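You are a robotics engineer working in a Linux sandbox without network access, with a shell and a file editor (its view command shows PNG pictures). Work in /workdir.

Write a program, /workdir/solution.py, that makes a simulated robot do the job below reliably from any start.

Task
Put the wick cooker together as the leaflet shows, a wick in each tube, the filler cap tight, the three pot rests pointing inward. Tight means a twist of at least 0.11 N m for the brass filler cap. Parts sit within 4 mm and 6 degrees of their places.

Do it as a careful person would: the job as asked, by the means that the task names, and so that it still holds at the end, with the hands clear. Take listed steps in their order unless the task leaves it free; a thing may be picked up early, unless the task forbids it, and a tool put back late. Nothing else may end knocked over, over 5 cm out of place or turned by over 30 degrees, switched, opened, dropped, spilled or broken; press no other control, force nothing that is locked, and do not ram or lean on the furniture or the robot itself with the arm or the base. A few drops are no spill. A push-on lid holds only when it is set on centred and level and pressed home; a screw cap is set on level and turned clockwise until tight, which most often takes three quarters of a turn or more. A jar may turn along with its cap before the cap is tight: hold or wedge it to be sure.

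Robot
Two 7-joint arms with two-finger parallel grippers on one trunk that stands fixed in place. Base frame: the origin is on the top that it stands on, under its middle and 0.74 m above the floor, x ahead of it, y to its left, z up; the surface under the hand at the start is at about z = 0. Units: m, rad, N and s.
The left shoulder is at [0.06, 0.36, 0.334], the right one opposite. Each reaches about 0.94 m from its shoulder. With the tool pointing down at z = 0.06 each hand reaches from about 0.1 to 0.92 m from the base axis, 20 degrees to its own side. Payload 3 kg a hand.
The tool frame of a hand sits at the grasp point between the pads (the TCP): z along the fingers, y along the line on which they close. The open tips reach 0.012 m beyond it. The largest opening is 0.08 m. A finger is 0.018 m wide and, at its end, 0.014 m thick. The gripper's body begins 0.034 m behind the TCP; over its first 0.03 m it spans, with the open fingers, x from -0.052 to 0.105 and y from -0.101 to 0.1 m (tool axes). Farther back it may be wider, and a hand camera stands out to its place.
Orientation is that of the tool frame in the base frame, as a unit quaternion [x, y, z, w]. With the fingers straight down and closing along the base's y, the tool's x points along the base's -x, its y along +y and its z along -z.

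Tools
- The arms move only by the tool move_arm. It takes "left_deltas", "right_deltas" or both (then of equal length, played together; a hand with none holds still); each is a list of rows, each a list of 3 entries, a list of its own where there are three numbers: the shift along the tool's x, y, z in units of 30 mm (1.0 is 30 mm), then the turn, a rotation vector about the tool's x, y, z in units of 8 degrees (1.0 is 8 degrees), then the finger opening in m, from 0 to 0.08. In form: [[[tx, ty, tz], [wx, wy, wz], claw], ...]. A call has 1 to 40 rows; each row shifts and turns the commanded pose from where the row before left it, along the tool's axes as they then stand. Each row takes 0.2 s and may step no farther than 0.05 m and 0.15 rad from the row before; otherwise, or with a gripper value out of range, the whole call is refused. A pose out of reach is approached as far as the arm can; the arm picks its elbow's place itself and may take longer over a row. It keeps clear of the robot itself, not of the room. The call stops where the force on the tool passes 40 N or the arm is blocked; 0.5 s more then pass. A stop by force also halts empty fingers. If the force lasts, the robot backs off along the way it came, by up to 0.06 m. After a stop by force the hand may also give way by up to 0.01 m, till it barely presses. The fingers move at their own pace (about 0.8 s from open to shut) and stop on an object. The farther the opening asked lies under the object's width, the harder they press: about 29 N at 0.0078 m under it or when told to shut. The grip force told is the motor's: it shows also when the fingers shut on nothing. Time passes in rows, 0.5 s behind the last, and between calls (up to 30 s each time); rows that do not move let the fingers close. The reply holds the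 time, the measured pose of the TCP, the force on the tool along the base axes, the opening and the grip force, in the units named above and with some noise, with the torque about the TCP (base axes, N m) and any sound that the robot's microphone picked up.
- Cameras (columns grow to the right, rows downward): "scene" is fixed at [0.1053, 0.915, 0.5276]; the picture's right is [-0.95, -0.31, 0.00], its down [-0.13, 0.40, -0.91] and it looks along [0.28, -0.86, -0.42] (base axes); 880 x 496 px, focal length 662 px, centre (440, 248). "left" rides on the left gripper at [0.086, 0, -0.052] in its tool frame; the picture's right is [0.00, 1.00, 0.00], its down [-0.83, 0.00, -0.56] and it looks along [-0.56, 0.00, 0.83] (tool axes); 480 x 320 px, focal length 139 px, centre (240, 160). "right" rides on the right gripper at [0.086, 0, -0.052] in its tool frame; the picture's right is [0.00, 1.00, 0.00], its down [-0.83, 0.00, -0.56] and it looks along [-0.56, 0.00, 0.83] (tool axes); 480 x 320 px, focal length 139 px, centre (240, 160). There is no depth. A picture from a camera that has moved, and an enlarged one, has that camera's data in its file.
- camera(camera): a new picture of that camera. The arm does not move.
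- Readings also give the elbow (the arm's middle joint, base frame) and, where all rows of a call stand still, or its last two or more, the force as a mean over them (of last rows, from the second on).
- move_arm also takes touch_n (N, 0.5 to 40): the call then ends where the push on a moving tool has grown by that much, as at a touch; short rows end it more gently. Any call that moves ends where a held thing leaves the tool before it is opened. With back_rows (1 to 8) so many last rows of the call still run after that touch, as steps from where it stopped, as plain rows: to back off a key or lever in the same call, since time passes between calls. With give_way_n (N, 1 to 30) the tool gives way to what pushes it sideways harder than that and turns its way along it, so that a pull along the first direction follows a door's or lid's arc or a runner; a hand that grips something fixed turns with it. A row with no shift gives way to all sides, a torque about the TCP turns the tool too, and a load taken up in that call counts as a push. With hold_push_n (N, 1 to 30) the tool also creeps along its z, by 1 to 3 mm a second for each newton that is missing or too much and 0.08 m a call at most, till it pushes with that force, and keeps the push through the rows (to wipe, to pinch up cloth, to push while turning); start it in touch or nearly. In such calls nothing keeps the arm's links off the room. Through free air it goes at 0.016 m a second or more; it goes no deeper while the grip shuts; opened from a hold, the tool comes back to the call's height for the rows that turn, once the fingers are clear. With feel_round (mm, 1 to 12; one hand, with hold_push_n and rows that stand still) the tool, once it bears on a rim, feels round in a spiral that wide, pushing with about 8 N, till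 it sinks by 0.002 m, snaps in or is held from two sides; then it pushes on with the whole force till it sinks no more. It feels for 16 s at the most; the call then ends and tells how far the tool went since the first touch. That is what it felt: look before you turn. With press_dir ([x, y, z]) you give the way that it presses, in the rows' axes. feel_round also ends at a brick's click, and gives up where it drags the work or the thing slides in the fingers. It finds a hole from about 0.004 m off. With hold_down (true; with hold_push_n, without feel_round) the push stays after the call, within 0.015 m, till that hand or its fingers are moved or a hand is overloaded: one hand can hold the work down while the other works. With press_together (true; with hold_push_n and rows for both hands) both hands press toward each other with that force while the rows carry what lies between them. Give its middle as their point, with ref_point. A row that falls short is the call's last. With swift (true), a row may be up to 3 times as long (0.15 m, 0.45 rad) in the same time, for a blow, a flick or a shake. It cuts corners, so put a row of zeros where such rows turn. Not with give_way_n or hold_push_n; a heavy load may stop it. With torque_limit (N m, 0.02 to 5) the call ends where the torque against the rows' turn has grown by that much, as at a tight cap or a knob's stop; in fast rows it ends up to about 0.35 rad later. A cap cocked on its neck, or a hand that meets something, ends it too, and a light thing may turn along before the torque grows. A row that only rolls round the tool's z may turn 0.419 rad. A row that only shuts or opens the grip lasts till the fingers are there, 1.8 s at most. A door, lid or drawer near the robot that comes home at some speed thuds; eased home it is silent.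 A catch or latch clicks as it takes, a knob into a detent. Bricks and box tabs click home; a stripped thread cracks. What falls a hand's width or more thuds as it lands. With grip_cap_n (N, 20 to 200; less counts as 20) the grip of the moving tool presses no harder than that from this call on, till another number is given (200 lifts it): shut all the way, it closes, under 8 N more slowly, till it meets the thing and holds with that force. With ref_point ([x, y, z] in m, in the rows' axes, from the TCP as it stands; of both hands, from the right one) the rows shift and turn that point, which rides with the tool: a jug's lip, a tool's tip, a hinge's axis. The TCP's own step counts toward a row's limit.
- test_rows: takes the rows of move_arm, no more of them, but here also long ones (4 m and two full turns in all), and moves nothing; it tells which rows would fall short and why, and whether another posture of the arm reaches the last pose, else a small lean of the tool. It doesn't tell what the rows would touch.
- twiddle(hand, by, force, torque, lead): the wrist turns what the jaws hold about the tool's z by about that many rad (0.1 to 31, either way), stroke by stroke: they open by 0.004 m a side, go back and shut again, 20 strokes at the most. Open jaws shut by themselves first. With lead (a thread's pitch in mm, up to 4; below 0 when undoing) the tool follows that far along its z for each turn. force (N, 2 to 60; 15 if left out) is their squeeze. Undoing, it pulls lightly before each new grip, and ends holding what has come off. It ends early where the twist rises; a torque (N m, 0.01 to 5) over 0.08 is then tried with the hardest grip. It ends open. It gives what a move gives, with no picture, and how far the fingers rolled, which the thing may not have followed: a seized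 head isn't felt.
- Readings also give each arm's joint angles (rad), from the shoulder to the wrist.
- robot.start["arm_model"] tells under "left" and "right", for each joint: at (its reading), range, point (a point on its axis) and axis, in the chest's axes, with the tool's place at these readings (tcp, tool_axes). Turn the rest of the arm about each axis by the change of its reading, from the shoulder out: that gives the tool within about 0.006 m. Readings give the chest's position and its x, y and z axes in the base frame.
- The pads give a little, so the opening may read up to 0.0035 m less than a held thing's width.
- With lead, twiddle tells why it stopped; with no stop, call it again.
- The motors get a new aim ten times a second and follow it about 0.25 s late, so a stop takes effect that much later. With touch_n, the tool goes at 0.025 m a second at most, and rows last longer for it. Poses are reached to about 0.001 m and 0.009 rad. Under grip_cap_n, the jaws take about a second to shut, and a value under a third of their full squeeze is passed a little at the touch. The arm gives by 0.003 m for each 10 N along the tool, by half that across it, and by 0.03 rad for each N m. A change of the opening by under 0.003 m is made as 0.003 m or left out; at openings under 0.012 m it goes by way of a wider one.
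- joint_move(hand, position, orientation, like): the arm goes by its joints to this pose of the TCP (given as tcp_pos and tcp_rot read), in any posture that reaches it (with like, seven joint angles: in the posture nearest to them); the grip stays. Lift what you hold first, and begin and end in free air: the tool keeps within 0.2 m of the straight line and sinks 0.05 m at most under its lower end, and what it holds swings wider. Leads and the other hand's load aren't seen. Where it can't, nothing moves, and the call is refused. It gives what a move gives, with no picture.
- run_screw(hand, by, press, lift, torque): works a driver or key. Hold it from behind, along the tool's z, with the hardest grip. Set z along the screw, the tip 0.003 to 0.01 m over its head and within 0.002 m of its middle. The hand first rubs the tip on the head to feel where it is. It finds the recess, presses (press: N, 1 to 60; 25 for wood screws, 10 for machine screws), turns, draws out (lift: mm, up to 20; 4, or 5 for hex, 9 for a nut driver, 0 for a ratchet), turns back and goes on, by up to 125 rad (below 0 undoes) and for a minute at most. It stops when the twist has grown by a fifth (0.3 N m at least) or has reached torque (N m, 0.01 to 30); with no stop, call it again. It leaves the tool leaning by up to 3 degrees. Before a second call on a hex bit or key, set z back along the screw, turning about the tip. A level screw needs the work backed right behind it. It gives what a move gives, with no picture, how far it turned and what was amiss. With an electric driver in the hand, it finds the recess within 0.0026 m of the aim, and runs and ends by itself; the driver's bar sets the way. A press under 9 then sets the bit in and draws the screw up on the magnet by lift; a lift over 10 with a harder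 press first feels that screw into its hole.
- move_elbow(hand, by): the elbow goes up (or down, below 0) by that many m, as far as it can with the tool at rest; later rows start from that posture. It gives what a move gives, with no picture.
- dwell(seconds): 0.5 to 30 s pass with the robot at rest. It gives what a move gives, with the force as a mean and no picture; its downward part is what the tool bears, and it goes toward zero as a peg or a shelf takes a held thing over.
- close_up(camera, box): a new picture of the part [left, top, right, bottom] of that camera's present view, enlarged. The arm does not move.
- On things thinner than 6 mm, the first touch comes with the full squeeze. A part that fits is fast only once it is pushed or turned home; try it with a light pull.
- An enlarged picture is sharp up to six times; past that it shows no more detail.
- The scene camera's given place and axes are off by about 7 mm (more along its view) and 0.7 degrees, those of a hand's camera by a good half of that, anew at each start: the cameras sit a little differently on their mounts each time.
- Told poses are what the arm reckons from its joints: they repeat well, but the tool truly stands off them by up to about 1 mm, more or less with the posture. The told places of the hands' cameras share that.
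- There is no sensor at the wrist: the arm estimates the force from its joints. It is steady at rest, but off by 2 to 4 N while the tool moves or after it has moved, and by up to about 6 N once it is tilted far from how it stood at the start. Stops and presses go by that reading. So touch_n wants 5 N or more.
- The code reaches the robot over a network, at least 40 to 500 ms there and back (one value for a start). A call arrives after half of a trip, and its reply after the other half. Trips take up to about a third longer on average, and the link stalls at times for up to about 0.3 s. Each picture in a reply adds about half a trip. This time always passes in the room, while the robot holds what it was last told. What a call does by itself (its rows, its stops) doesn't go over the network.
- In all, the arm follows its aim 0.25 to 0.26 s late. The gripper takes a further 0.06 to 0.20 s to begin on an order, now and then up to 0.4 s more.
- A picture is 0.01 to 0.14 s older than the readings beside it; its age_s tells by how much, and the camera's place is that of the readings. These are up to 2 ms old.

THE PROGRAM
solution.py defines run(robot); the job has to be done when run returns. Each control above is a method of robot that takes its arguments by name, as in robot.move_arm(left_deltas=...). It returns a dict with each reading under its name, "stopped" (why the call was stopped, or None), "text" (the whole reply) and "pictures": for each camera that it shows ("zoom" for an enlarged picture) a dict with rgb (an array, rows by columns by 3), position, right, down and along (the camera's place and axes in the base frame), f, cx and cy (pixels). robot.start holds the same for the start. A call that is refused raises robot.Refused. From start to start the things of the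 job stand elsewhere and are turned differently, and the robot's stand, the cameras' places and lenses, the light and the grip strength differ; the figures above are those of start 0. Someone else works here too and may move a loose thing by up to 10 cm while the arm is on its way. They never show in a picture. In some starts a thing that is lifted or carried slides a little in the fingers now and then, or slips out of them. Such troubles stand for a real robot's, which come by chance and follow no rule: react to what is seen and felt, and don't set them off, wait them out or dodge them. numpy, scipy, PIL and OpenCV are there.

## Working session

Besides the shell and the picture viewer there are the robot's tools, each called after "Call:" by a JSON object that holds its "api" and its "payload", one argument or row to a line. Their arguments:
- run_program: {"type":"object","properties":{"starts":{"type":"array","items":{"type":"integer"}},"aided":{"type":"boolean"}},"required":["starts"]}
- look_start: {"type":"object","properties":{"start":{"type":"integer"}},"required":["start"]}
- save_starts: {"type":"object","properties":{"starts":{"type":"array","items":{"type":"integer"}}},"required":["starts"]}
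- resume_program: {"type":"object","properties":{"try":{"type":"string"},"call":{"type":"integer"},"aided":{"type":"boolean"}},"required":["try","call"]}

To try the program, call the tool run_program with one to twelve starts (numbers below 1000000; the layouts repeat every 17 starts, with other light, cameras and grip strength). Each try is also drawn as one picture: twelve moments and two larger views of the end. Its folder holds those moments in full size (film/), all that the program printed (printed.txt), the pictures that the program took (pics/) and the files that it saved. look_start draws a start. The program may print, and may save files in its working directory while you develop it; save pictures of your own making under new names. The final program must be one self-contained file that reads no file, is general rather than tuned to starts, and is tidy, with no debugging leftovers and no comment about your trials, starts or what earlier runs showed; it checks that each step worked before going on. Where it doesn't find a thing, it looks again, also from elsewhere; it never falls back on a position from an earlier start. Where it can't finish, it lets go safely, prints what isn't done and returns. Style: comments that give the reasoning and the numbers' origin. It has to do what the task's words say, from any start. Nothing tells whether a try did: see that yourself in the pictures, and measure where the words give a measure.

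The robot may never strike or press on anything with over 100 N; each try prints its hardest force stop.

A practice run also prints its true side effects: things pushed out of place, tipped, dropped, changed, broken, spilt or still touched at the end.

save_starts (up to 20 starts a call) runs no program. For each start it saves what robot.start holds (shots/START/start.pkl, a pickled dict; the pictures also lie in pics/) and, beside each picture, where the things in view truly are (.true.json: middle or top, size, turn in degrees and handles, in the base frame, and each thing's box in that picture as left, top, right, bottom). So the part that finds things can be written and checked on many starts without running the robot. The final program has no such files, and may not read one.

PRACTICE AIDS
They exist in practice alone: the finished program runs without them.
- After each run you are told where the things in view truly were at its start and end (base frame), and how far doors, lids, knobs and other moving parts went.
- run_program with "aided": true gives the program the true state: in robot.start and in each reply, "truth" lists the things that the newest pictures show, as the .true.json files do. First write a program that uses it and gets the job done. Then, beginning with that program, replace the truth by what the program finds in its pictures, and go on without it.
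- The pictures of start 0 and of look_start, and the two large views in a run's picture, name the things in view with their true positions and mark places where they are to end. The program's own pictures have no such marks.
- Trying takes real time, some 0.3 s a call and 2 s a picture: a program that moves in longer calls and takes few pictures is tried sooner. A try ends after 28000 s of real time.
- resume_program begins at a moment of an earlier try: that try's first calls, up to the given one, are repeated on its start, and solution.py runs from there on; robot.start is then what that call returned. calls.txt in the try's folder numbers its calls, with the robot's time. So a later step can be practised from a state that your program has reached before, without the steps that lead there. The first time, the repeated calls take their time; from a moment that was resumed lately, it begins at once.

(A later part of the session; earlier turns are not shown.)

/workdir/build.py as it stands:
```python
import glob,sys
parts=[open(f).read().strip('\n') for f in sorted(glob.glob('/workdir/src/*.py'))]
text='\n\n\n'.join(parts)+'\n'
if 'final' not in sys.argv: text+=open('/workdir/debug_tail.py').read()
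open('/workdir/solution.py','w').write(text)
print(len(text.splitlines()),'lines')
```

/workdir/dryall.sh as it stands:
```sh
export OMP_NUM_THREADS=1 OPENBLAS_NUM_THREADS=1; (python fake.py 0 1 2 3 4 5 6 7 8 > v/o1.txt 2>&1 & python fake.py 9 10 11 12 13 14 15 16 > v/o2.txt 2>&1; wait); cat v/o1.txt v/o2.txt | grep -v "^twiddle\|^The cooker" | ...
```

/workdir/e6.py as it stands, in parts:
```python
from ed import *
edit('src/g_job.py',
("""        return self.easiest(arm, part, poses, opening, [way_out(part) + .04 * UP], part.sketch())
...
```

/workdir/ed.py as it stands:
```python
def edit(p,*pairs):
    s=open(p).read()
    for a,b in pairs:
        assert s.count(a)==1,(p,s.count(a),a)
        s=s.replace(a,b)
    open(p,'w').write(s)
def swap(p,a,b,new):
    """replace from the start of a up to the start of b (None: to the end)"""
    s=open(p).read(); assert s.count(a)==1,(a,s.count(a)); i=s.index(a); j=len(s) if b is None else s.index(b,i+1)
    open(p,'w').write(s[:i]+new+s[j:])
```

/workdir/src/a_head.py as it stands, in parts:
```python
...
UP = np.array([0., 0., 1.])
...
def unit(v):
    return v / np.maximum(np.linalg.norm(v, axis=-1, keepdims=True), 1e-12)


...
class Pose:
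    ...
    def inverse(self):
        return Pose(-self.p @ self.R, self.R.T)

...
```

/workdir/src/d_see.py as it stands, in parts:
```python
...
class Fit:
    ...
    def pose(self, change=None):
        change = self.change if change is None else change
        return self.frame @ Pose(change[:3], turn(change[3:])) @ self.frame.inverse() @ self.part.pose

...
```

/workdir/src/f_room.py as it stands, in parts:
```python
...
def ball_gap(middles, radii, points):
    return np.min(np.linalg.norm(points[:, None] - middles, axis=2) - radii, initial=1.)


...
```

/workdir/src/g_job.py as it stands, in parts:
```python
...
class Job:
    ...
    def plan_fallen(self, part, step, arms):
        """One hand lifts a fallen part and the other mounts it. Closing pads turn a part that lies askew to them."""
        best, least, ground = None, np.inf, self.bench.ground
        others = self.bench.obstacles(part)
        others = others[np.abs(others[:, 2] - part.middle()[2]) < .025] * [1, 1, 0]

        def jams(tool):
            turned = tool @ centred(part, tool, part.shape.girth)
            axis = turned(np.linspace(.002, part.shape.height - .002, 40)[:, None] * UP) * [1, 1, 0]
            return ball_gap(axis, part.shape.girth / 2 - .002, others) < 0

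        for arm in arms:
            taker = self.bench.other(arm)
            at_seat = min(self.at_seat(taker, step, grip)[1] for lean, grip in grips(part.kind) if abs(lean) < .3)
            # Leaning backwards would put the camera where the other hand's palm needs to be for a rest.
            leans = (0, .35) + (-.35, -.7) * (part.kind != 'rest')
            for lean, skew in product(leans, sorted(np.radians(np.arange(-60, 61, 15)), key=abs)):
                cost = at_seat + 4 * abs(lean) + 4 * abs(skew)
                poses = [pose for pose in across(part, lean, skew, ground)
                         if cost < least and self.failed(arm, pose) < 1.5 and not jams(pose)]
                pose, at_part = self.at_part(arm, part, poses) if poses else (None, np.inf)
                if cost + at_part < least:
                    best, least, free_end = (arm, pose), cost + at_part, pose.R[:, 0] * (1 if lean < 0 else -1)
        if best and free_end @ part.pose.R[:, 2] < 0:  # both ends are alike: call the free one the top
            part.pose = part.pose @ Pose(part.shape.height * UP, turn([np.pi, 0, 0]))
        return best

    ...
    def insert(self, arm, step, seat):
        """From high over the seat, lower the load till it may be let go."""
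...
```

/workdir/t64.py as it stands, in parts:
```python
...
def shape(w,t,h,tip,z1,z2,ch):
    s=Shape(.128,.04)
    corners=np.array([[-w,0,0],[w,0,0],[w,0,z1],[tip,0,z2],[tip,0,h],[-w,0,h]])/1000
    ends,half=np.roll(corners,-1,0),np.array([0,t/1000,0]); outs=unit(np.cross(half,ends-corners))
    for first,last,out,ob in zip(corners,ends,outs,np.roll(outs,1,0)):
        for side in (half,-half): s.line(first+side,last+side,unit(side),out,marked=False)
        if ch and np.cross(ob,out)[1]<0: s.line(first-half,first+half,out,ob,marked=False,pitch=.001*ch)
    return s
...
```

```bash
cd /workdir; cat src/a_head.py src/b_arm.py
```

```text
"""Puts the wick cooker together, in the leaflet's order: the filler cap, six wicks, the narrow and the
wide sleeve, the wind shield, the flame spreader and three pot rests.

All measuring is done with the two hand cameras, by drawing each part's known outline onto the edges in
the pictures. The cameras are first calibrated on the tank's tubes. A part is measured again just before
it is gripped, since it may have been moved, and again in the fingers, since it may have slid there; the
tank is measured before each insertion, since it stands loose. The last centimetres are gone by touch,
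and a picture confirms each step. A part that falls is searched for and taken up again.

Units are metres, radians and newtons. Poses are in the robot's base frame unless a name says otherwise.
"""
from collections import namedtuple
from contextlib import contextmanager, suppress
from itertools import product, takewhile

import cv2
import numpy as np
from scipy.optimize import least_squares
from scipy.spatial import KDTree
from scipy.spatial.transform import Rotation

UP = np.array([0., 0., 1.])
OPEN = .08


class Trouble(Exception):
    """A step went wrong in a way that a new look and another attempt may mend."""


class Stop(Trouble):
    """The robot ended a move early."""


class Slip(Trouble):
    """What the fingers held has left them."""


class Refusal(Trouble):
    """The robot would not begin a move."""


# ----------------------------------------------------------------------------------------------
# Geometry
# ----------------------------------------------------------------------------------------------
def unit(v):
    return v / np.maximum(np.linalg.norm(v, axis=-1, keepdims=True), 1e-12)


def ramp(value, zero, one):
    return np.clip((value - zero) / (one - zero), 0, 1)


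def wrap(angle):
    return (angle + np.pi) % (2 * np.pi) - np.pi


def turn(rotvec):
    return Rotation.from_rotvec(rotvec).as_matrix()


def rotvec_of(matrix):
    return Rotation.from_matrix(matrix).as_rotvec()


def swing(axis):
    """The rotation vector of the shortest turn from straight up to this axis."""
    side = np.cross(UP, axis)
    return unit(side) * np.arctan2(np.linalg.norm(side), axis[2])


def heading(angle):
    return np.stack([np.cos(angle), np.sin(angle), np.zeros_like(angle)], -1)


def circle(radius, count=48):
    return radius * heading(np.linspace(0, 2 * np.pi, count, endpoint=False))


def around(pose, radius, low, high):
    """Points on the two rims of a cylinder."""
    return pose(np.r_[circle(radius, 12) + low * UP, circle(radius, 12) + high * UP])


def tool_rotation(yaw, lean=0.):
    """Fingers down with the camera looking towards `yaw`; a lean swings the fingers that way too."""
    return turn(UP * yaw) @ turn([0., -lean, 0.]) @ np.diag([-1., 1., -1.])


class Pose:
    """A place and three axes; called with points, it takes them from its own frame to the outer one."""

    def __init__(self, p=(0., 0., 0.), R=np.eye(3)):
        self.p, self.R = np.array(p, float), np.array(R, float)

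    def __call__(self, points):
        return np.asarray(points) @ self.R.T + self.p

    def __matmul__(self, other):
        return Pose(self(other.p), self.R @ other.R)

    def inverse(self):
        return Pose(-self.p @ self.R, self.R.T)

    def shifted(self, by):
        return Pose(self.p + by, self.R)
# ----------------------------------------------------------------------------------------------
# Arms
# ----------------------------------------------------------------------------------------------
TOUCH = 6.  # N: just above what the force estimate errs by while the arm moves
# Balls that stand for an arm: 3 across the shoulder, 2 in the upper arm, 2 across the elbow, 3 in the
# forearm, 3 in the plate on its inner side, 1 in the wrist.
ARM_RADII = np.repeat([.062, .065, .065, .065, .052, .062], [3, 2, 2, 3, 3, 1])


class Arm:
    """One arm: its kinematics, and moves to poses in the base frame.

    Rows count from the commanded pose, which the robot does not tell, so it is tracked here (`aim`).
    """

    def __init__(self, robot, side):
        self.robot, self.side = robot, side
        start = robot.start
        model = {key: np.array(value) for key, value in start['arm_model'][side].items()}
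        chest = Pose(start['chest position'], np.array(start['chest axes']).T)
        self.model_joints, self.limits = model['at'], model['range']
        self.pivots, self.axes = chest(model['point']), unit(model['axis'] @ chest.R.T)
        self.model_tool = chest @ Pose(model['tcp'], Rotation.from_matrix(model['tool_axes'].T).as_matrix())
        self.read(start)
        self.aim = self.tool
        self.jaw = min(self.width, OPEN)
        self.load, self.hold = None, None  # the part in the fingers, and its pose in the tool frame
        self.source, self.grip = None, 0.  # that part as it was found, and what the jaws read on it
        self.mount = np.zeros(6)  # the camera's true shift and turn against its told place
        self.cast = np.zeros(3)
        self.eye = self.tool.inverse() @ camera_pose(start['pictures'][side])
        self.lens = View(start['pictures'][side], self)

    def read(self, reply):
        self.tool = Pose(reply[self.side + '_tcp_pos'], Rotation.from_quat(reply[self.side + '_tcp_rot']).as_matrix())
        self.width = reply[self.side + '_grip_width']
        self.joints = np.array(reply[self.side + '_joint angles'])

    def chain(self, joints):
        """For rows of joint angles: a point on each joint's axis, the axes, and the tool's place and axes."""
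        R, shift = np.tile(np.eye(3), (len(joints), 1, 1)), np.zeros((len(joints), 3))
        pivots, axes = [], []
        for j in range(7):
            pivots.append(R @ self.pivots[j] + shift)
            axes.append(R @ self.axes[j])
            step = turn(axes[j] * (joints[:, j, None] - self.model_joints[j]))
            R, shift = step @ R, np.einsum('nij,nj->ni', step, shift - pivots[j]) + pivots[j]
        return np.stack(pivots, 1), np.stack(axes, 1), R @ self.model_tool.p + shift, R @ self.model_tool.R

    def postures(self, poses):
        """Joint angles for these tool poses, and the room (rad) that they leave; below 0 is out of reach.

        A weak spring holds the third and fifth joints near 0, so that the elbow stands upright; only
        where the forearm would pass the trunk's mast, at the origin, is the elbow swung away from it.
        """
        goal_p, goal_R = np.array([pose.p for pose in poses]), np.array([pose.R for pose in poses])
        reach = goal_p - .2 * goal_R[:, :, 2] - self.pivots[0]
        joints = np.tile([0., 0., 0., 2.2, 0., 1.1, 0.], (len(poses), 1))
        joints[:, 0] = np.arctan2(reach[:, 1], reach[:, 0]) * self.axes[0, 2]
        way, mast = unit(reach * [1, 1, 0]), -self.pivots[0] * [1, 1, 0]
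        aside = np.cross(way, mast)[:, 2]
        relaxed = np.zeros_like(joints)
        relaxed[:, 2] = np.sign(aside * self.axes[2, 2]) * ramp(np.abs(aside), .19, .09) * (way @ mast > 0)
        for step, stiffness in enumerate(np.geomspace(1e-2, 1e-6, 16)):
            pivots, axes, p, R = self.chain(joints)
            miss = np.c_[goal_p - p, .3 * rotvec_of(goal_R @ R.transpose(0, 2, 1))]
            if step == 0:
                joints[:, 6] += np.einsum('ni,ni->n', miss[:, 3:] / .3, axes[:, 6])
                continue
            J = np.concatenate([np.cross(axes, p[:, None] - pivots), .3 * axes], 2)
            spring = stiffness * np.array([0, 0, 8, 0, 1, 0, 0])
            change = np.linalg.solve(J @ J.transpose(0, 2, 1) + np.diag(spring + stiffness / 4),
                                     J @ miss[:, :, None] + (spring * (relaxed - joints))[:, :, None])[:, :, 0]
            joints += change / np.maximum(1, np.abs(change).max(1, keepdims=True) / .5)
        middle = self.limits[6].mean()
        joints[:, 6] = middle + wrap(joints[:, 6] - middle)
        room = np.minimum(joints - self.limits[:, 0], self.limits[:, 1] - joints).min(1)
        # Keep off the stretched elbow and the twisted forearm, where small moves need large turns.
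        room = np.minimum.reduce([room, joints[:, 3] - .7, 1.5 - np.abs(joints[:, 4]), 1.5 - np.abs(joints[:, 2])])
        return joints, np.where(np.linalg.norm(miss, axis=1) < .001, room, -1.)

    def poses(self, joints):
        return [Pose(p, R) for p, R in zip(*self.chain(joints)[2:])]

    def links(self, joints):
        """For rows of joint angles, the middles of balls (see ARM_RADII) that stand for the arm."""
        pivots, axes = self.chain(joints)[:2]
        mirror = self.axes[0, 2]

        def along(joint, *distances):
            return pivots[:, joint, None] + np.array(distances)[:, None] * axes[:, joint, None]

        upper_arm = along(2, -.18 * mirror, -.06 * mirror)
        forearm = along(4, *mirror * np.array([-.36, -.27, -.18]))
        plate = along(4, *mirror * np.array([-.16, -.08, 0])) + .08 * mirror * axes[:, 5, None]
        shoulder, elbow, wrist = along(1, -.07, 0, .07), along(3, -.055, .055), along(4, 0)
        return np.concatenate([shoulder, upper_arm, elbow, forearm, plate, wrist], 1)

    def call(self, control, **arguments):
        try:
            reply = getattr(self.robot, control)(**arguments)
        except self.robot.Refused as refusal:
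            raise Refusal('the %s arm refused a move (%s)' % (self.side, refusal)) from None
        if self.side + '_tcp_pos' in reply:
            self.read(reply)
        if self.load and self.width < self.grip - .002:
            self.aim = self.tool
            self.load.pose, self.load.lost, self.load = self.tool @ self.hold, True, None
            raise Slip('a part slipped out of the %s hand' % self.side)
        return reply

    def take(self, part, hold, source):
        self.load, self.hold, self.source, self.grip = part, hold, source, self.width

    def arrive(self, reply, pose, gain):
        miss, twist = self.tool.p - pose.p, rotvec_of(pose.R.T @ self.tool.R)
        if reply['stopped'] or np.linalg.norm(miss) > .005 or np.linalg.norm(twist) > .04:
            self.aim = self.tool
            raise Stop('the %s arm stopped (%s)' % (self.side, reply['stopped'] or 'it fell short'))
        self.aim = Pose(pose.p + gain * miss, pose.R @ turn(gain * twist))

    def swing_to(self, pose, joints):
        """Travel through free air by the joints, since long ways in rows let the elbow wander off.

        Joint moves keep a wider berth round the trunk than rows do; there, rows trace the same way.
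        """
        try:
            reply = self.call('joint_move', hand=self.side, position=pose.p.tolist(), like=joints.tolist(),
                              orientation=Rotation.from_matrix(pose.R).as_quat().tolist())
        except Refusal:
            shares = (1 - np.cos(np.linspace(0, np.pi, 41)[1:-1, None])) / 2
            poses = self.poses(self.joints + shares * (joints - self.joints)) + [pose]
            if 'every row is in reach' not in self.call('test_rows', **self.rows(poses))['text']:
                raise
            reply = self.call('move_arm', **self.rows(poses))
        self.arrive(reply, pose, 0.)

    def rows(self, poses):
        steps = [before.inverse() @ after for before, after in zip([self.aim] + poses, poses)]
        return {self.side + '_deltas': [[(step.p / .03).tolist(), (rotvec_of(step.R) / np.radians(8)).tolist(),
                                         float(self.jaw)] for step in steps]}

    def go(self, pose, step=.02, **options):
        """Move in a straight line, `step` metres a row."""
        first, spin = self.aim, rotvec_of(self.aim.R.T @ pose.R)
        length = np.linalg.norm(pose.p - first.p)

        def on_the_way(share):
            return Pose(first.p + share * (pose.p - first.p), first.R @ turn(share * spin))

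        steps = np.ones(int(np.ceil(max(length / step, np.linalg.norm(spin) / .1, 1))))
        if len(steps) > 1:
            steps = np.r_[.4, steps, .4]  # a gentle start and end
        poses = [on_the_way(share) for share in np.cumsum(steps) / steps.sum()]
        try:
            for part in (poses[index:index + 40] for index in range(0, len(poses), 40)):
                # Joint friction leaves a random miss of up to 1 mm; only a lasting one is a drift of the aim.
                self.arrive(self.call('move_arm', **self.rows(part), **options), part[-1], .3 if length > .02 else 0.)
        except Stop:
            if 'touch_n' in options and length > 0:  # a touch leaves the aim on the line, level with the tool
                self.aim = on_the_way(np.dot(self.tool.p - first.p, pose.p - first.p) / length**2)
            raise

    def probe(self, pose):
        """Go slowly until something is touched; returns how much of the way was left."""
        with suppress(Stop):
            self.go(pose, .005, touch_n=TOUCH)
        return np.linalg.norm(self.tool.p - pose.p)

    def feel_round(self):
        """Let the robot feel in a small spiral for the hole whose rim the load bears on."""
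        self.call('move_arm', **self.rows([self.aim] * 2), hold_push_n=TOUCH, feel_round=3,
                  press_dir=(-UP @ self.aim.R).tolist())
        self.aim = self.tool

    def twiddle(self, angle, torque):
        """Turn a screw cap on by one stroke; returns how far the fingers rolled and whether the torque was reached."""
        reply = self.call('twiddle', hand=self.side, by=float(angle), force=15, torque=torque, lead=1.5)
        self.aim = self.tool
        if reply['stopped'] and 'twist' not in reply['stopped']:
            raise Stop('the %s arm stopped (%s)' % (self.side, reply['stopped']))
        return reply['fingers rolled'], bool(reply['stopped'])

    def set_jaw(self, opening):
        self.jaw = opening
        self.go(self.aim)
        return self.width

    def picture(self, points=None):
        """A view from where the hand is, enlarged as far as these points allow."""
        size, share = np.array(self.lens.logs.shape[1::-1]), 1.
        if points is not None:
            at = self.lens.pixels(self.lens.tool(self.tool.inverse()(points)))
            at = np.clip(at, 0, size)
            share = max((np.ptp(at, axis=0) / size).max(), 1 / 6)  # past six times there is no more detail
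        if share < .95:
            span = np.ceil(share * size).astype(int)
            corner = np.clip((at.min(0) + at.max(0) - span) / 2, 0, size - span).astype(int)
            box = np.r_[corner, corner + span].tolist()
            picture = self.robot.close_up(camera=self.side, box=box)['pictures']['zoom']
        else:
            picture = self.robot.camera(camera=self.side)['pictures'][self.side]
        view = View(picture, self)
        self.tool = view.tool
        return view
```

```bash
cd /workdir; cat src/c_parts.py src/f_room.py
```

```text
# ----------------------------------------------------------------------------------------------
# The kit. Sizes are in metres, measured in close-up pictures. A part's frame has its origin in
# the middle of its foot and z along its axis; a rest's x points along its arm, the tank's x at
# its filler neck.
# ----------------------------------------------------------------------------------------------
class Shape:
    """A part as the edges that a camera sees of it, and as points that a hand has to keep off."""

    def __init__(self, height, radius):
        self.height, self.radius = height, radius
        self.flat, self.girth = radius, 2 * radius  # lying on its side: the height of its axis, and its width
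        self.creases = np.zeros((0, 13))  # point, direction, the two faces' normals, always visible
        self.barrels = []
        self.screens = []  # cylinders that block the sight: middle, radius, low, high, hollow
        self.skin = np.zeros((0, 3))

    def crease(self, points, along, first_face, second_face, marked):
        """Add edge points. A marked edge shows against the part itself, any other only in outline."""
        columns = np.broadcast_arrays(points, along, first_face, second_face)
        self.creases = np.vstack([self.creases, np.c_[np.hstack(columns), np.full(len(points), marked)]])

    def ring(self, radius, z, face=UP, marked=True, at=(0., 0., 0.)):
        out = heading(np.linspace(0, 2 * np.pi, int(16 + 900 * radius), endpoint=False))
        self.crease(at + radius * out + z * UP, np.cross(UP, out), face, out, marked)
        return self

    def line(self, first, last, first_face=UP, second_face=UP, marked=True, pitch=.003):
        count = int(np.linalg.norm(last - first) / pitch) + 2
        shares = np.linspace(0, 1, count + 2)[1:-1, None]
        self.crease(first + shares * (last - first), unit(last - first), first_face, second_face, marked)

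    def loop(self, pose, half_x, half_y, pitch=.003):
        corners = pose(np.array([[1, 1, 0], [-1, 1, 0], [-1, -1, 0], [1, -1, 0]]) * [half_x, half_y, 0])
        for first, last in zip(corners, np.roll(corners, 1, 0)):
            self.line(first, last, pitch=pitch)

    def drum(self, radius, low, high, marked=False, hollow=False):
        """A cylinder, with `marked` for its top edge."""
        self.barrels.append((radius, low, high))
        self.screens.append((np.zeros(3), radius, low, high, hollow))
        return self.ring(radius, high, UP, marked).ring(radius, low, -UP, False).bulk(radius, low, high)

    def bulk(self, radius, low, high, at=(0., 0., 0.)):
        """Points on a cylinder's wall, close enough together that no finger passes between them."""
        around = radius * heading(np.linspace(0, 2 * np.pi, int(6 + 1200 * radius), endpoint=False))
        levels = np.linspace(high, low, int((high - low) / .012) + 1)
        self.skin = np.vstack([self.skin] + [at + around + z * UP for z in levels])
        return self

    def edges(self, eye):
        """Points on the edges that show from `eye`, and the edges' directions."""
        point, along, first, second = np.split(self.creases[:, :12], 4, axis=1)
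        facing = np.array([np.sum(face * (eye - point), 1) > 0 for face in (first, second)])
        shown = np.where(self.creases[:, 12] > 0, facing.any(0), facing[0] != facing[1])
        points, directions = [point[shown]], [along[shown]]
        for radius, low, high in self.barrels:
            if np.hypot(*eye[:2]) > 1.2 * radius:
                levels = np.linspace(low, high, int((high - low) / .003) + 3)[1:-1, None] * UP
                for side in (1, -1):
                    grazing = np.arctan2(eye[1], eye[0]) + side * np.arccos(radius / np.hypot(*eye[:2]))
                    points.append(radius * heading(grazing) + levels)
                    directions.append(np.tile(UP, (len(levels), 1)))
        return np.vstack(points), np.vstack(directions)

    def hides(self, points, eye):
        """Which points the part hides from the eye, all in its own frame."""
        ray = eye - points
        rise = np.where(np.abs(ray[..., 2]) < 1e-9, 1e-9, ray[..., 2])
        hidden = np.zeros(rise.shape, bool)
        for middle, radius, low, high, hollow in self.screens:
            start, flat = (points - middle)[..., :2], ray[..., :2]
            # The stretch of each ray that lies between the cylinder's foot and top.
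            first, last = np.clip(np.sort([(z - points[..., 2]) / rise for z in (low, high)], 0), .015, 1)
            nearest = np.clip(-np.sum(start * flat, -1) / (np.sum(flat**2, -1) + 1e-12), first, last)
            inside = [np.linalg.norm(start + t[..., None] * flat, axis=-1) < radius for t in (nearest, first, last)]
            hidden |= (last > first) & inside[0] & ~(hollow & inside[1] & inside[2])
        return hidden


def sleeve_shape(inner, outer, height):
    return Shape(height, outer).drum(outer, 0, height, marked=True, hollow=True).ring(inner, height)


def rest_shape():
    """A flat iron angle, 5 mm thick: a leg 12 mm wide and a tapering arm. Bevels take .3 mm off its outline."""
    shape = Shape(.128, .04)
    shape.flat, shape.girth = .0025, .012
    outline = [(-5.7, 0), (5.7, 0), (5.7, 110), (39.7, 116.5), (39.7, 127.7), (-5.7, 127.7)]
    corners = np.insert(outline, 1, 0, axis=1) / 1000
    ends, half = np.roll(corners, -1, 0), np.array([0, .0023, 0])
    outs = unit(np.cross(half, ends - corners))
    for first, last, out, out_before in zip(corners, ends, outs, np.roll(outs, 1, 0)):
        for side in (half, -half):
            shape.line(first + side, last + side, unit(side), out, marked=False)
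        shape.line(first - half, first + half, out, out_before, marked=False, pitch=.001)
    shape.skin = np.vstack([shape.creases[::2, :3], corners])
    shape.screens = [(np.array([x, 0, 0]), .006, .112 * (x > 0), .128, False) for x in (0, .012, .023, .034)]
    return shape


BOARD_TOP, BOARD_HALF = .008, np.array([.15, .36])
TANK_TOP, PLATE_TOP, TUBE_TOP, SOCKET_TOP, NECK_TOP = .055, .065, .108, .085, .0695
TUBE_BORE = .00525
NECK = np.array([.087, 0., 0.])
TUBES = .038 * heading(np.radians([30, 90, 150, 210, 270, 330]))
SOCKETS = [Pose(.085 * heading(angle), turn(UP * (angle + np.pi))) for angle in np.radians([60, 180, 300])]


def tank_shape():
    shape = Shape(TUBE_TOP, .106).ring(.007, NECK_TOP, at=NECK).bulk(.01, NECK_TOP, NECK_TOP, NECK)
    for tube in TUBES:
        shape.ring(TUBE_BORE, TUBE_TOP, at=tube).ring(.0075, TUBE_TOP, at=tube).bulk(.0075, PLATE_TOP, TUBE_TOP, tube)
    shape.screens = [(tube, .0075, PLATE_TOP, TUBE_TOP, False) for tube in TUBES]
    shape.screens += [(socket.p, .01, TANK_TOP, SOCKET_TOP, False) for socket in SOCKETS]
    shape.screens.append((np.zeros(3), .102, 0, TANK_TOP, False))
    for socket in SOCKETS:
        shape.loop(socket.shifted(SOCKET_TOP * UP), .0073, .0038)
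        shape.loop(socket.shifted(SOCKET_TOP * UP), .0095, .006)
        shape.bulk(.01, TANK_TOP, SOCKET_TOP, socket.p)
    shape.ring(.0625, .0625, marked=False).ring(.0625, TANK_TOP, -UP, marked=False)
    shape.ring(.1018, TANK_TOP).ring(.1065, .004, -UP, marked=False)
    for radius in np.arange(.102, 0, -.016):
        shape.bulk(radius, *2 * [TANK_TOP if radius > .0625 else PLATE_TOP + .009 * (radius < .025)])
    return shape.bulk(.106, 0, .048)


def board_shape():
    shape = Shape(BOARD_TOP, .39)
    shape.loop(Pose(BOARD_TOP * UP), *BOARD_HALF, pitch=.012)
    return shape


SHAPES = {
    'board': board_shape(),
    'tank': tank_shape(),
    'cap': Shape(.016, .0134).drum(.0133, .0008, .0158, marked=True).bulk(.006, .016, .016),
    'wick': Shape(.066, .0045).drum(.0045, .0015, .0647).ring(.003, .066, marked=False),
    'narrow': sleeve_shape(.0264, .0289, .0845),
    'wide': sleeve_shape(.0472, .0495, .0845),
    'shield': sleeve_shape(.064, .0663, .092),
    'spreader': Shape(.026, .03).drum(.03, .0097, .0115).drum(.007, .014, .026, marked=True).bulk(.018, .0115, .0115),
    'rest': rest_shape(),
    'holder': Shape(.025, .02).drum(.02, -.01, .025),  # wider than it is, to cover a foot that is not yet well known
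}
FALLS_AS = {'wick': 'cotton', 'narrow': 'iron', 'rest': 'iron'}  # what is taller than wide, and its colour


class Part:
    """A thing of the job, and where it was last seen."""

    def __init__(self, kind, pose):
        self.kind, self.shape, self.pose = kind, SHAPES[kind], pose
        self.seat = None  # its pose in the tank's frame, once it is mounted
        self.lost = False  # whether it has fallen or been moved since

    def lies(self):
        return self.kind in FALLS_AS and abs(self.pose.R[2, 2]) < .9

    def middle(self):
        return self.pose(self.shape.height / 2 * UP)

    def skin(self):
        return self.pose(self.shape.skin)

    def sketch(self):
        return self.skin()[::len(self.shape.skin) // 20 + 1]

    def hides(self, points, eye):
        own = self.pose.inverse()
        return self.shape.hides(own(points), own(eye))
# ----------------------------------------------------------------------------------------------
# Keeping clear
# ----------------------------------------------------------------------------------------------
# The hand as boxes in the tool frame: from (x, |y|, z) to (x, |y|, z). A finger's y counts from its pad.
FINGER = np.array([[-.009, 0, -.007, .009, .014, .012],
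                   [-.011, .001, -.02, .011, .021, -.007],
                   [-.011, .003, -.035, .011, .029, -.02]])
BODY = np.array([[-.022, -.102, -.06, .022, .102, -.034],  # the palm
                 [-.031, -.102, -.11, .031, .102, -.06],
                 [-.035, -.1, -.15, .035, .1, -.11],  # the flange, with its buttons and its cable
                 [-.045, -.03, -.265, .045, .03, -.11],  # the last joint's housing
                 [-.03, -.045, -.265, .03, .045, -.11],
                 [-.054, -.018, -.087, -.03, .018, -.046],  # a box on the back of the hand
                 [.03, -.007, -.105, .085, .007, -.065],  # the camera's stalk
                 [.075, -.014, -.087, .11, .014, -.049]])  # the camera
FRONT_WALL, RIGHT_WALL = .365, -.585  # from the board's middle, with 15 mm to spare
TALLEST = .14  # a pot rest in its holder
TALLEST_LOOSE = .1  # the wind shield, as the tallest thing that someone may set down elsewhere


def corners(boxes):
    points = np.array([box[[x, y, z]] for box in boxes for x in (0, 3) for y in (1, 4) for z in (2, 5)])
    return np.r_[points, points * [1, -1, 1]]


def box_gap(boxes, points):
    """How far the nearest of these points is from the boxes; below 0 if one is inside."""
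    folded = np.c_[points[:, 0], np.abs(points[:, 1]), points[:, 2]][:, None]
    out = np.maximum(boxes[:, :3] - folded, folded - boxes[:, 3:])
    return np.min(np.linalg.norm(np.maximum(out, 0), axis=2) + np.minimum(out.max(2), 0), initial=1.)


def ball_gap(middles, radii, points):
    return np.min(np.linalg.norm(points[:, None] - middles, axis=2) - radii, initial=1.)


class Clearance:
    """How far an arm stays from all else.

    The fingers may touch `target`; nothing may go below `floor`. The other arm is taken to be parked by
    then, unless this is about a move that begins `now`.
    """

    def __init__(self, bench, arm, opening, target=None, floor=0., now=False):
        self.bench, self.arm, self.floor = bench, arm, floor
        self.fingers, self.hull = FINGER + [0, opening / 2, 0] * 2, corners(BODY)
        self.load = arm.load.shape if arm.load and not target else None
        if self.load:
            self.hull = np.r_[self.hull, around(arm.hold, self.load.radius, 0, self.load.height)]
        other = bench.other(arm)
        idle = other.joints[None] if now else other.postures([bench.parking(other)])[0]
        self.points = np.r_[bench.obstacles(target, arm.load), other.poses(idle)[0](corners(BODY))]
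        self.target = target.skin() if target else np.zeros((0, 3))
        self.idle = other.links(idle)[0]
        # Upright cylinders (middle, radius, top): the arms' feet and the trunk's mast.
        self.posts = [(each.pivots[0][:2], *size) for each in bench.arms for size in ((.1, .2), (.07, .33))]
        self.posts.append((np.zeros(2), .06, 2.))

    def room(self, points):
        return np.minimum(points[..., 2] - self.floor, self.bench.room(points))

    def far_gaps(self, joints):
        """For each posture, how far the hand and the arm stay from the walls and from the robot itself."""
        (p, R), links = self.arm.chain(joints)[2:], self.arm.links(joints)
        outer = np.concatenate([self.hull @ R.transpose(0, 2, 1) + p[:, None], links[:, 5:]], 1)
        x, y, _ = np.moveaxis(self.bench.board.inverse()(outer), -1, 0)
        gaps = [FRONT_WALL - x, y - RIGHT_WALL]
        gaps += [np.maximum(np.linalg.norm(outer[..., :2] - middle, axis=2) - radius, outer[..., 2] - top)
                 for middle, radius, top in self.posts]
        gaps += [np.linalg.norm(outer - links[:, ball, None], axis=2) - ARM_RADII[ball] for ball in range(3)]
        # The robot stops 2 to 4 cm short of its other arm.
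        gaps += [np.linalg.norm(outer - middle, axis=2) - radius - .025 for middle, radius in zip(self.idle, ARM_RADII)]
        return np.min(np.minimum.reduce(gaps) - np.r_[np.zeros(len(self.hull)), ARM_RADII[5:]], 1)

    def load_gap(self, points):
        """How far these points of the tool's frame are from a cylinder round what the hand carries."""
        if not self.load:
            return 1.
        x, y, z = self.arm.hold.inverse()(points).T
        return np.min(np.maximum.reduce([np.hypot(x, y) - self.load.radius, -z, z - self.load.height]), initial=1.)

    def gaps(self, joints):
        """For each posture, the gap of the fingers and that of the rest of the arm with what it carries."""
        tips, radii, gaps = corners(self.fingers), ARM_RADII[-4:], []
        for p, R, wrist in zip(*self.arm.chain(joints)[2:], self.arm.links(joints)[:, -4:]):
            hull = self.hull @ R.T + p
            reached = np.r_[hull, wrist, [p]]
            near = self.points[np.all((self.points > reached.min(0) - .08) & (self.points < reached.max(0) + .08), 1)]
            local = (near - p) @ R
            gaps.append((min(box_gap(self.fingers, local[np.abs(local).max(1) < .11]), self.room(tips @ R.T + p).min()),
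                         min(box_gap(BODY, np.r_[local, (self.target - p) @ R]), self.load_gap(local),
                             self.room(hull).min(), ball_gap(wrist, radii, near), np.min(self.room(wrist) - radii))))
        return np.minimum(gaps, self.far_gaps(joints)[:, None] + [1, 0])


class Bench:
    """What is known of the work place, and moves that keep clear of it."""

    def __init__(self, arms):
        self.arms = arms
        self.board = Pose([.36, 0, 0])  # a cautious stand-in until the board has been seen
        self.tank, self.parts = None, []
        self.holders = np.zeros((0, 3))
        self.floor = TALLEST  # ways across stay above this, since not all below is known

    def other(self, arm):
        return self.arms[arm is self.arms[0]]

    def things(self):
        for arm in self.arms:
            if arm.load:
                arm.load.pose = arm.tool @ arm.hold
        return [part for part in self.parts if not part.lost] + [self.tank] * bool(self.tank)

    def obstacles(self, *but):
        """Points on all that is known to stand about, but for these things."""
        return np.vstack([thing.skin() for thing in self.things() if thing not in but] + [self.holders])

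    def room(self, points):
        """The distance of points from the board and from the leaflet, which stands behind it like a tent."""
        x, y, z = np.moveaxis(self.board.inverse()(points), -1, 0)
        board = np.maximum.reduce([np.abs(x) - BOARD_HALF[0], np.abs(y) - BOARD_HALF[1], z - BOARD_TOP])
        return np.minimum(board, np.maximum.reduce([(z - 1.4 * (x - .163)) / 1.72, z - .27, np.abs(y) - .3]))

    def ground(self, point):
        """The height of what a thing at this point would stand on."""
        radius = np.linalg.norm((point - self.tank.pose.p)[:2])
        on_board = np.all(np.abs(self.board.inverse()(point)[:2]) < BOARD_HALF)
        return BOARD_TOP * on_board + max(TANK_TOP * (radius < .102), PLATE_TOP * (radius < .06))

    def mounted(self):
        return [part for part in self.parts if part.seat]

    def move_tank(self, pose):
        self.tank.pose = pose
        for part in self.mounted():
            part.pose = pose @ part.seat

    def route(self, arm, goal, detours):
        """The lowest way to the goal: straight up, across by the joints, straight down."""
        clearance, ways = Clearance(self, arm, arm.jaw, floor=self.floor, now=True), []
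        at_goal = arm.postures([goal])[0][0]
        for detour in detours:
            for height in np.arange(.13, .47, .03):
                stops = [pose.shifted(max(height - pose.p[2], 0) * UP) for pose in [arm.aim] + detour + [goal]]
                joints, room = arm.postures(stops)
                if arm.aim.p[2] >= height:
                    joints[0], room[0] = arm.joints, 1.
                if room.min() > 0 and clearance.gaps(joints[-1:]).min() > -.01:
                    rise, descent = (clearance.far_gaps(np.linspace(low, high, 8))
                                     for low, high in ((arm.joints, joints[0]), (at_goal, joints[-1])))
                    if rise.min() < min(0, rise[0] - .001) or descent.min() < min(0, descent[0] - .001):
                        continue
                    path = np.vstack([np.linspace(first, last, 14) for first, last in zip(joints, joints[1:])])
                    gaps = clearance.gaps(path).min(1)
                    if gaps.min() > .015:
                        return stops, joints
                    if gaps.min() > min(0, gaps[0] - .001):
                        ways.append((gaps[1:].min() - .01 * height, stops, joints))
        if not ways:
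            raise Trouble('there is no clear way for the %s arm' % arm.side)
        return max(ways, key=lambda way: way[0])[1:]  # near a wall or an arm's foot, no way is wide

    def follow(self, arm, stops, joints):
        if stops[0].p[2] > arm.aim.p[2] + .001:
            try:
                arm.go(stops[0])
            except Stop:  # the elbow may have strayed; by the joints it comes back upright
                arm.swing_to(stops[0], joints[0])
        for pose, first, last in zip(stops[1:], joints, joints[1:]):
            # Short swings keep the robot to the path that was checked.
            postures = np.linspace(first, last, int(np.abs(last - first)[:6].max()) + 2)[1:]
            for waypoint, posture in zip(arm.poses(postures)[:-1] + [pose], postures):
                before = arm.aim, arm.joints
                try:
                    arm.swing_to(waypoint, posture)
                except Stop:
                    arm.swing_to(*before)  # away from whatever may be in the way
                    raise

    def travel(self, arm, goal):
        """Go to a pose anywhere. The robot may refuse a swing that it finds too tight; then go by a wider way."""
        open_air = [Pose([.42, .8 * arm.pivots[0][1], .42], tool_rotation(0))]
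        try:
            self.follow(arm, *self.route(arm, goal, [[], open_air]))
        except Refusal:
            self.follow(arm, *self.route(arm, goal, [open_air]))
        if arm.aim.p[2] > goal.p[2] + .001:
            arm.go(goal, .005, touch_n=10.)

    def parking(self, arm):
        """Where an arm waits: high up, and turned such that its wide shoulder points away from the board."""
        yaw = -.5 * np.sign(arm.pivots[0][1])
        return Pose(arm.pivots[0] + .3 * heading(yaw) + .47 * UP, tool_rotation(yaw))

    def park(self, arm):
        if np.linalg.norm(arm.aim.p - self.parking(arm).p) > .02:
            self.travel(arm, self.parking(arm))

    def take_turn(self, arm):
        self.park(self.other(arm))

    def hidden(self, points, eyes, subject=None):
        """For each eye, the share of these points that things other than the subject hide."""
        hidden = np.zeros((len(eyes), len(points)), bool)
        for thing in self.things():
            if thing is not subject and not any(thing is arm.load for arm in self.arms):
                hidden |= thing.hides(points[None], np.array(eyes)[:, None])
        return hidden.mean(1)

    def viewpoints(self, arm, middle, distance):
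        """Tool poses in reach from which the camera has `middle` in sight, clear of the fingertips."""
        poses = []
        # The tool leans back by the first angle; the second is that from the fingers' axis to the line of sight.
        for lean, off_axis in np.radians([(0, 28), (-45, 17)]):
            for yaw in np.radians(np.arange(0, 360, 15)):
                R = tool_rotation(yaw, lean)
                sight = R @ [-np.sin(off_axis), 0, np.cos(off_axis)]
                poses += [Pose(middle - scale * distance * sight - R @ arm.eye.p, R) for scale in (1, 1.25, 1.6)]
        poses = [pose for pose in poses if pose.p[2] > self.floor + .028]
        joints, room = arm.postures(poses)
        return [pose for pose, spare in zip(poses, room) if spare > .1], joints[room > .1]

    def look(self, arm, points, distance, count=1, subject=None, unlike=()):
        """Pictures of these points from `count` sides, which also differ from the eyes in `unlike`."""
        self.take_turn(arm)
        middle = (points.min(0) + points.max(0)) / 2
        poses, joints = self.viewpoints(arm, middle, distance)
        views, unlike = [], [unit(eye - middle) for eye in unlike]
        if not poses:
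            return views
        eyes = np.array([pose(arm.eye.p) for pose in poses])
        steepness = np.array([pose.R[2, 2] for pose in poses])
        cost = 8 * np.linalg.norm(eyes - middle, axis=1) / distance
        if subject:
            cost += 10 * self.hidden(subject.sketch(), eyes, subject)
        clearance, failures = Clearance(self, arm, arm.jaw, floor=self.floor), 0
        while len(views) < count and np.isfinite(cost).any() and failures < 4:
            apart = [np.linalg.norm(unit(eyes - middle) - way, axis=1) for way in unlike]
            apart = np.min(apart + [np.full(len(eyes), .7)], 0)
            # The same wrist angle in every view would leave a camera's mount poorly known.
            alike = sum(.5 * (np.abs(steepness - view.tool.R[2, 2]) < .05) for view in views)
            best = np.argmin(cost + .5 * np.linalg.norm(joints - arm.joints, axis=1) - 8 * apart + alike)
            cost[best] = np.inf
            if clearance.gaps(joints[best, None]).min() > .016:
                try:
                    self.travel(arm, poses[best])
                except Trouble:
                    failures += 1
                    continue
                views.append(arm.picture(points))
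                unlike.append(unit(eyes[best] - middle))
        return views
```

```bash
cd /workdir; cat > /tmp/e.py <<'EOF'
import sys; sys.path.insert(0,'/workdir')
from ed import *
swap('src/g_job.py', "        def jams(tool):\n", "        for arm in arms:\n            taker", '''        def jams(tool):
            square = unit(np.cross(tool.R[:, 1], UP))
            lengths = np.linspace(.002, part.shape.height - .002, 40) - part.pose.inverse()(tool.p)[2]
            axis = tool.p * [1, 1, 0] + lengths[:, None] * square * np.sign(square @ part.pose.R[:, 2])
            return ball_gap(axis, part.shape.girth / 2 - .002, others) < 0

''')
EOF
python /tmp/e.py; python build.py; time sh dryall.sh 2>&1 | tail -30
```

```text
2063 lines
0 ca:r12 tw:r2.0 wi:l0 wi:l12 wi:l0 wi:l12 wi:l0 wi:l0 na:r12 wi:r0 sh:l0 sp:l0 re:r0 re:r0 re:l0 calls 279 pics 142 36s
1 ca:r0 tw:l2.0 wi:l0 wi:l12 wi:l0 wi:l0 wi:l0 wi:l0 na:r12 wi:l24 sh:l0 sp:l0 re:r0 re:r0 re:r0 calls 276 pics 143 36s
2 ca:r0 tw:l2.0 wi:l0 wi:l0 wi:l0 wi:l0 wi:l0 wi:l0 na:r0 wi:l0 sh:l0 sp:l12 re:r0 re:r0 re:l0 calls 291 pics 144 36s
3 ca:r0 tw:l2.0 wi:l0 wi:l12 wi:l0 wi:l0 wi:l0 wi:l0 na:r40 wi:r24 sh:l0 sp:l12 re:r0 re:r0 re:l0 calls 283 pics 143 39s
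4 ca:l0 tw:l2.0 wi:l0 wi:l12 wi:l0 wi:l0 wi:l0 wi:l0 na:l24 wi:r12 sh:l0 sp:l12 re:r0 re:r0 re:l0 calls 276 pics 143 33s
5 ca:r24 tw:l2.0 wi:l0 wi:l12 wi:l0 wi:l0 wi:l0 wi:l0 na:r12 wi:r0 sh:l0 sp:l0 re:r0 re:r0 re:r0 calls 279 pics 143 35s
6 ca:r0 tw:l2.0 wi:l0 wi:l12 wi:l0 wi:l0 wi:l0 wi:l0 na:r24 wi:r40 sh:l0 sp:l0 re:r0 re:r0 re:l0 calls 283 pics 143 47s
7 ca:r12 tw:l2.0 wi:l0 wi:l12 wi:l0 wi:l12 wi:l0 wi:l0 na:r0 wi:r0 sh:l0 sp:l24 re:r12 re:r0 re:r0 calls 279 pics 143 32s
8 ca:r24 tw:l2.0 wi:l0 wi:l12 wi:l0 wi:l0 wi:l0 wi:l0 na:r0 wi:r0 sh:l0 sp:l12 re:r0 re:r0 re:l0 calls 282 pics 143 37s
9 ca:r12 tw:l1.4 wi:l0 wi:l12 wi:l0 wi:l0 wi:l0 wi:l0 na:r0 wi:r0 sh:l0 sp:l0 re:r0 re:l0 re:r0 calls 282 pics 143 32s
10 ca:r12 tw:l2.0 wi:l0 wi:l12 wi:l0 wi:l0 wi:l0 wi:l0 na:r24 wi:l24 sh:l0 sp:l24 re:r0 re:r0 re:l0 calls 285 pics 143 35s
11 ca:r0 tw:l1.2 wi:l0 wi:l0 wi:l0 wi:l0 wi:l0 wi:l0 na:r24 wi:r0 sh:l0 sp:r0 re:r0 re:l0 re:r0 calls 360 pics 177 36s
12 ca:l0 tw:l1.2 wi:l12 wi:l24 wi:l0 wi:l12 wi:l0 wi:l0 na:l48 wi:r0 sh:l0 sp:l0 re:r0 re:l0 re:r0 calls 298 pics 141 39s
13 ca:r12 tw:l2.0 wi:l0 wi:l12 wi:l0 wi:l0 wi:l0 wi:l0 na:r12 wi:l24 sh:l0 sp:l12 re:r0 re:r0 re:l0 calls 281 pics 143 34s
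14 ca:r0 tw:l2.0 wi:l0 wi:l12 wi:l0 wi:l0 wi:l0 wi:l0 na:r36 wi:r0 sh:l0 sp:l0 re:r0 re:r0 re:r0 calls 279 pics 143 35s
15 ca:r36 tw:l2.0 wi:l0 wi:l12 wi:r24 wi:r36 wi:r24 wi:r36 na:r0 wi:l24 sh:l0 sp:r12 re:r12 re:r0 re:r0 calls 303 pics 142 36s
16 ca:l12 tw:l2.0 wi:l0 wi:l12 wi:l0 wi:l0 wi:l0 wi:l0 na:r0 wi:l24 sh:l0 sp:r0 re:r0 re:r0 re:r0 calls 270 pics 143 34s
real	5m32.265s
user	10m10.125s
sys	0m0.275s
```

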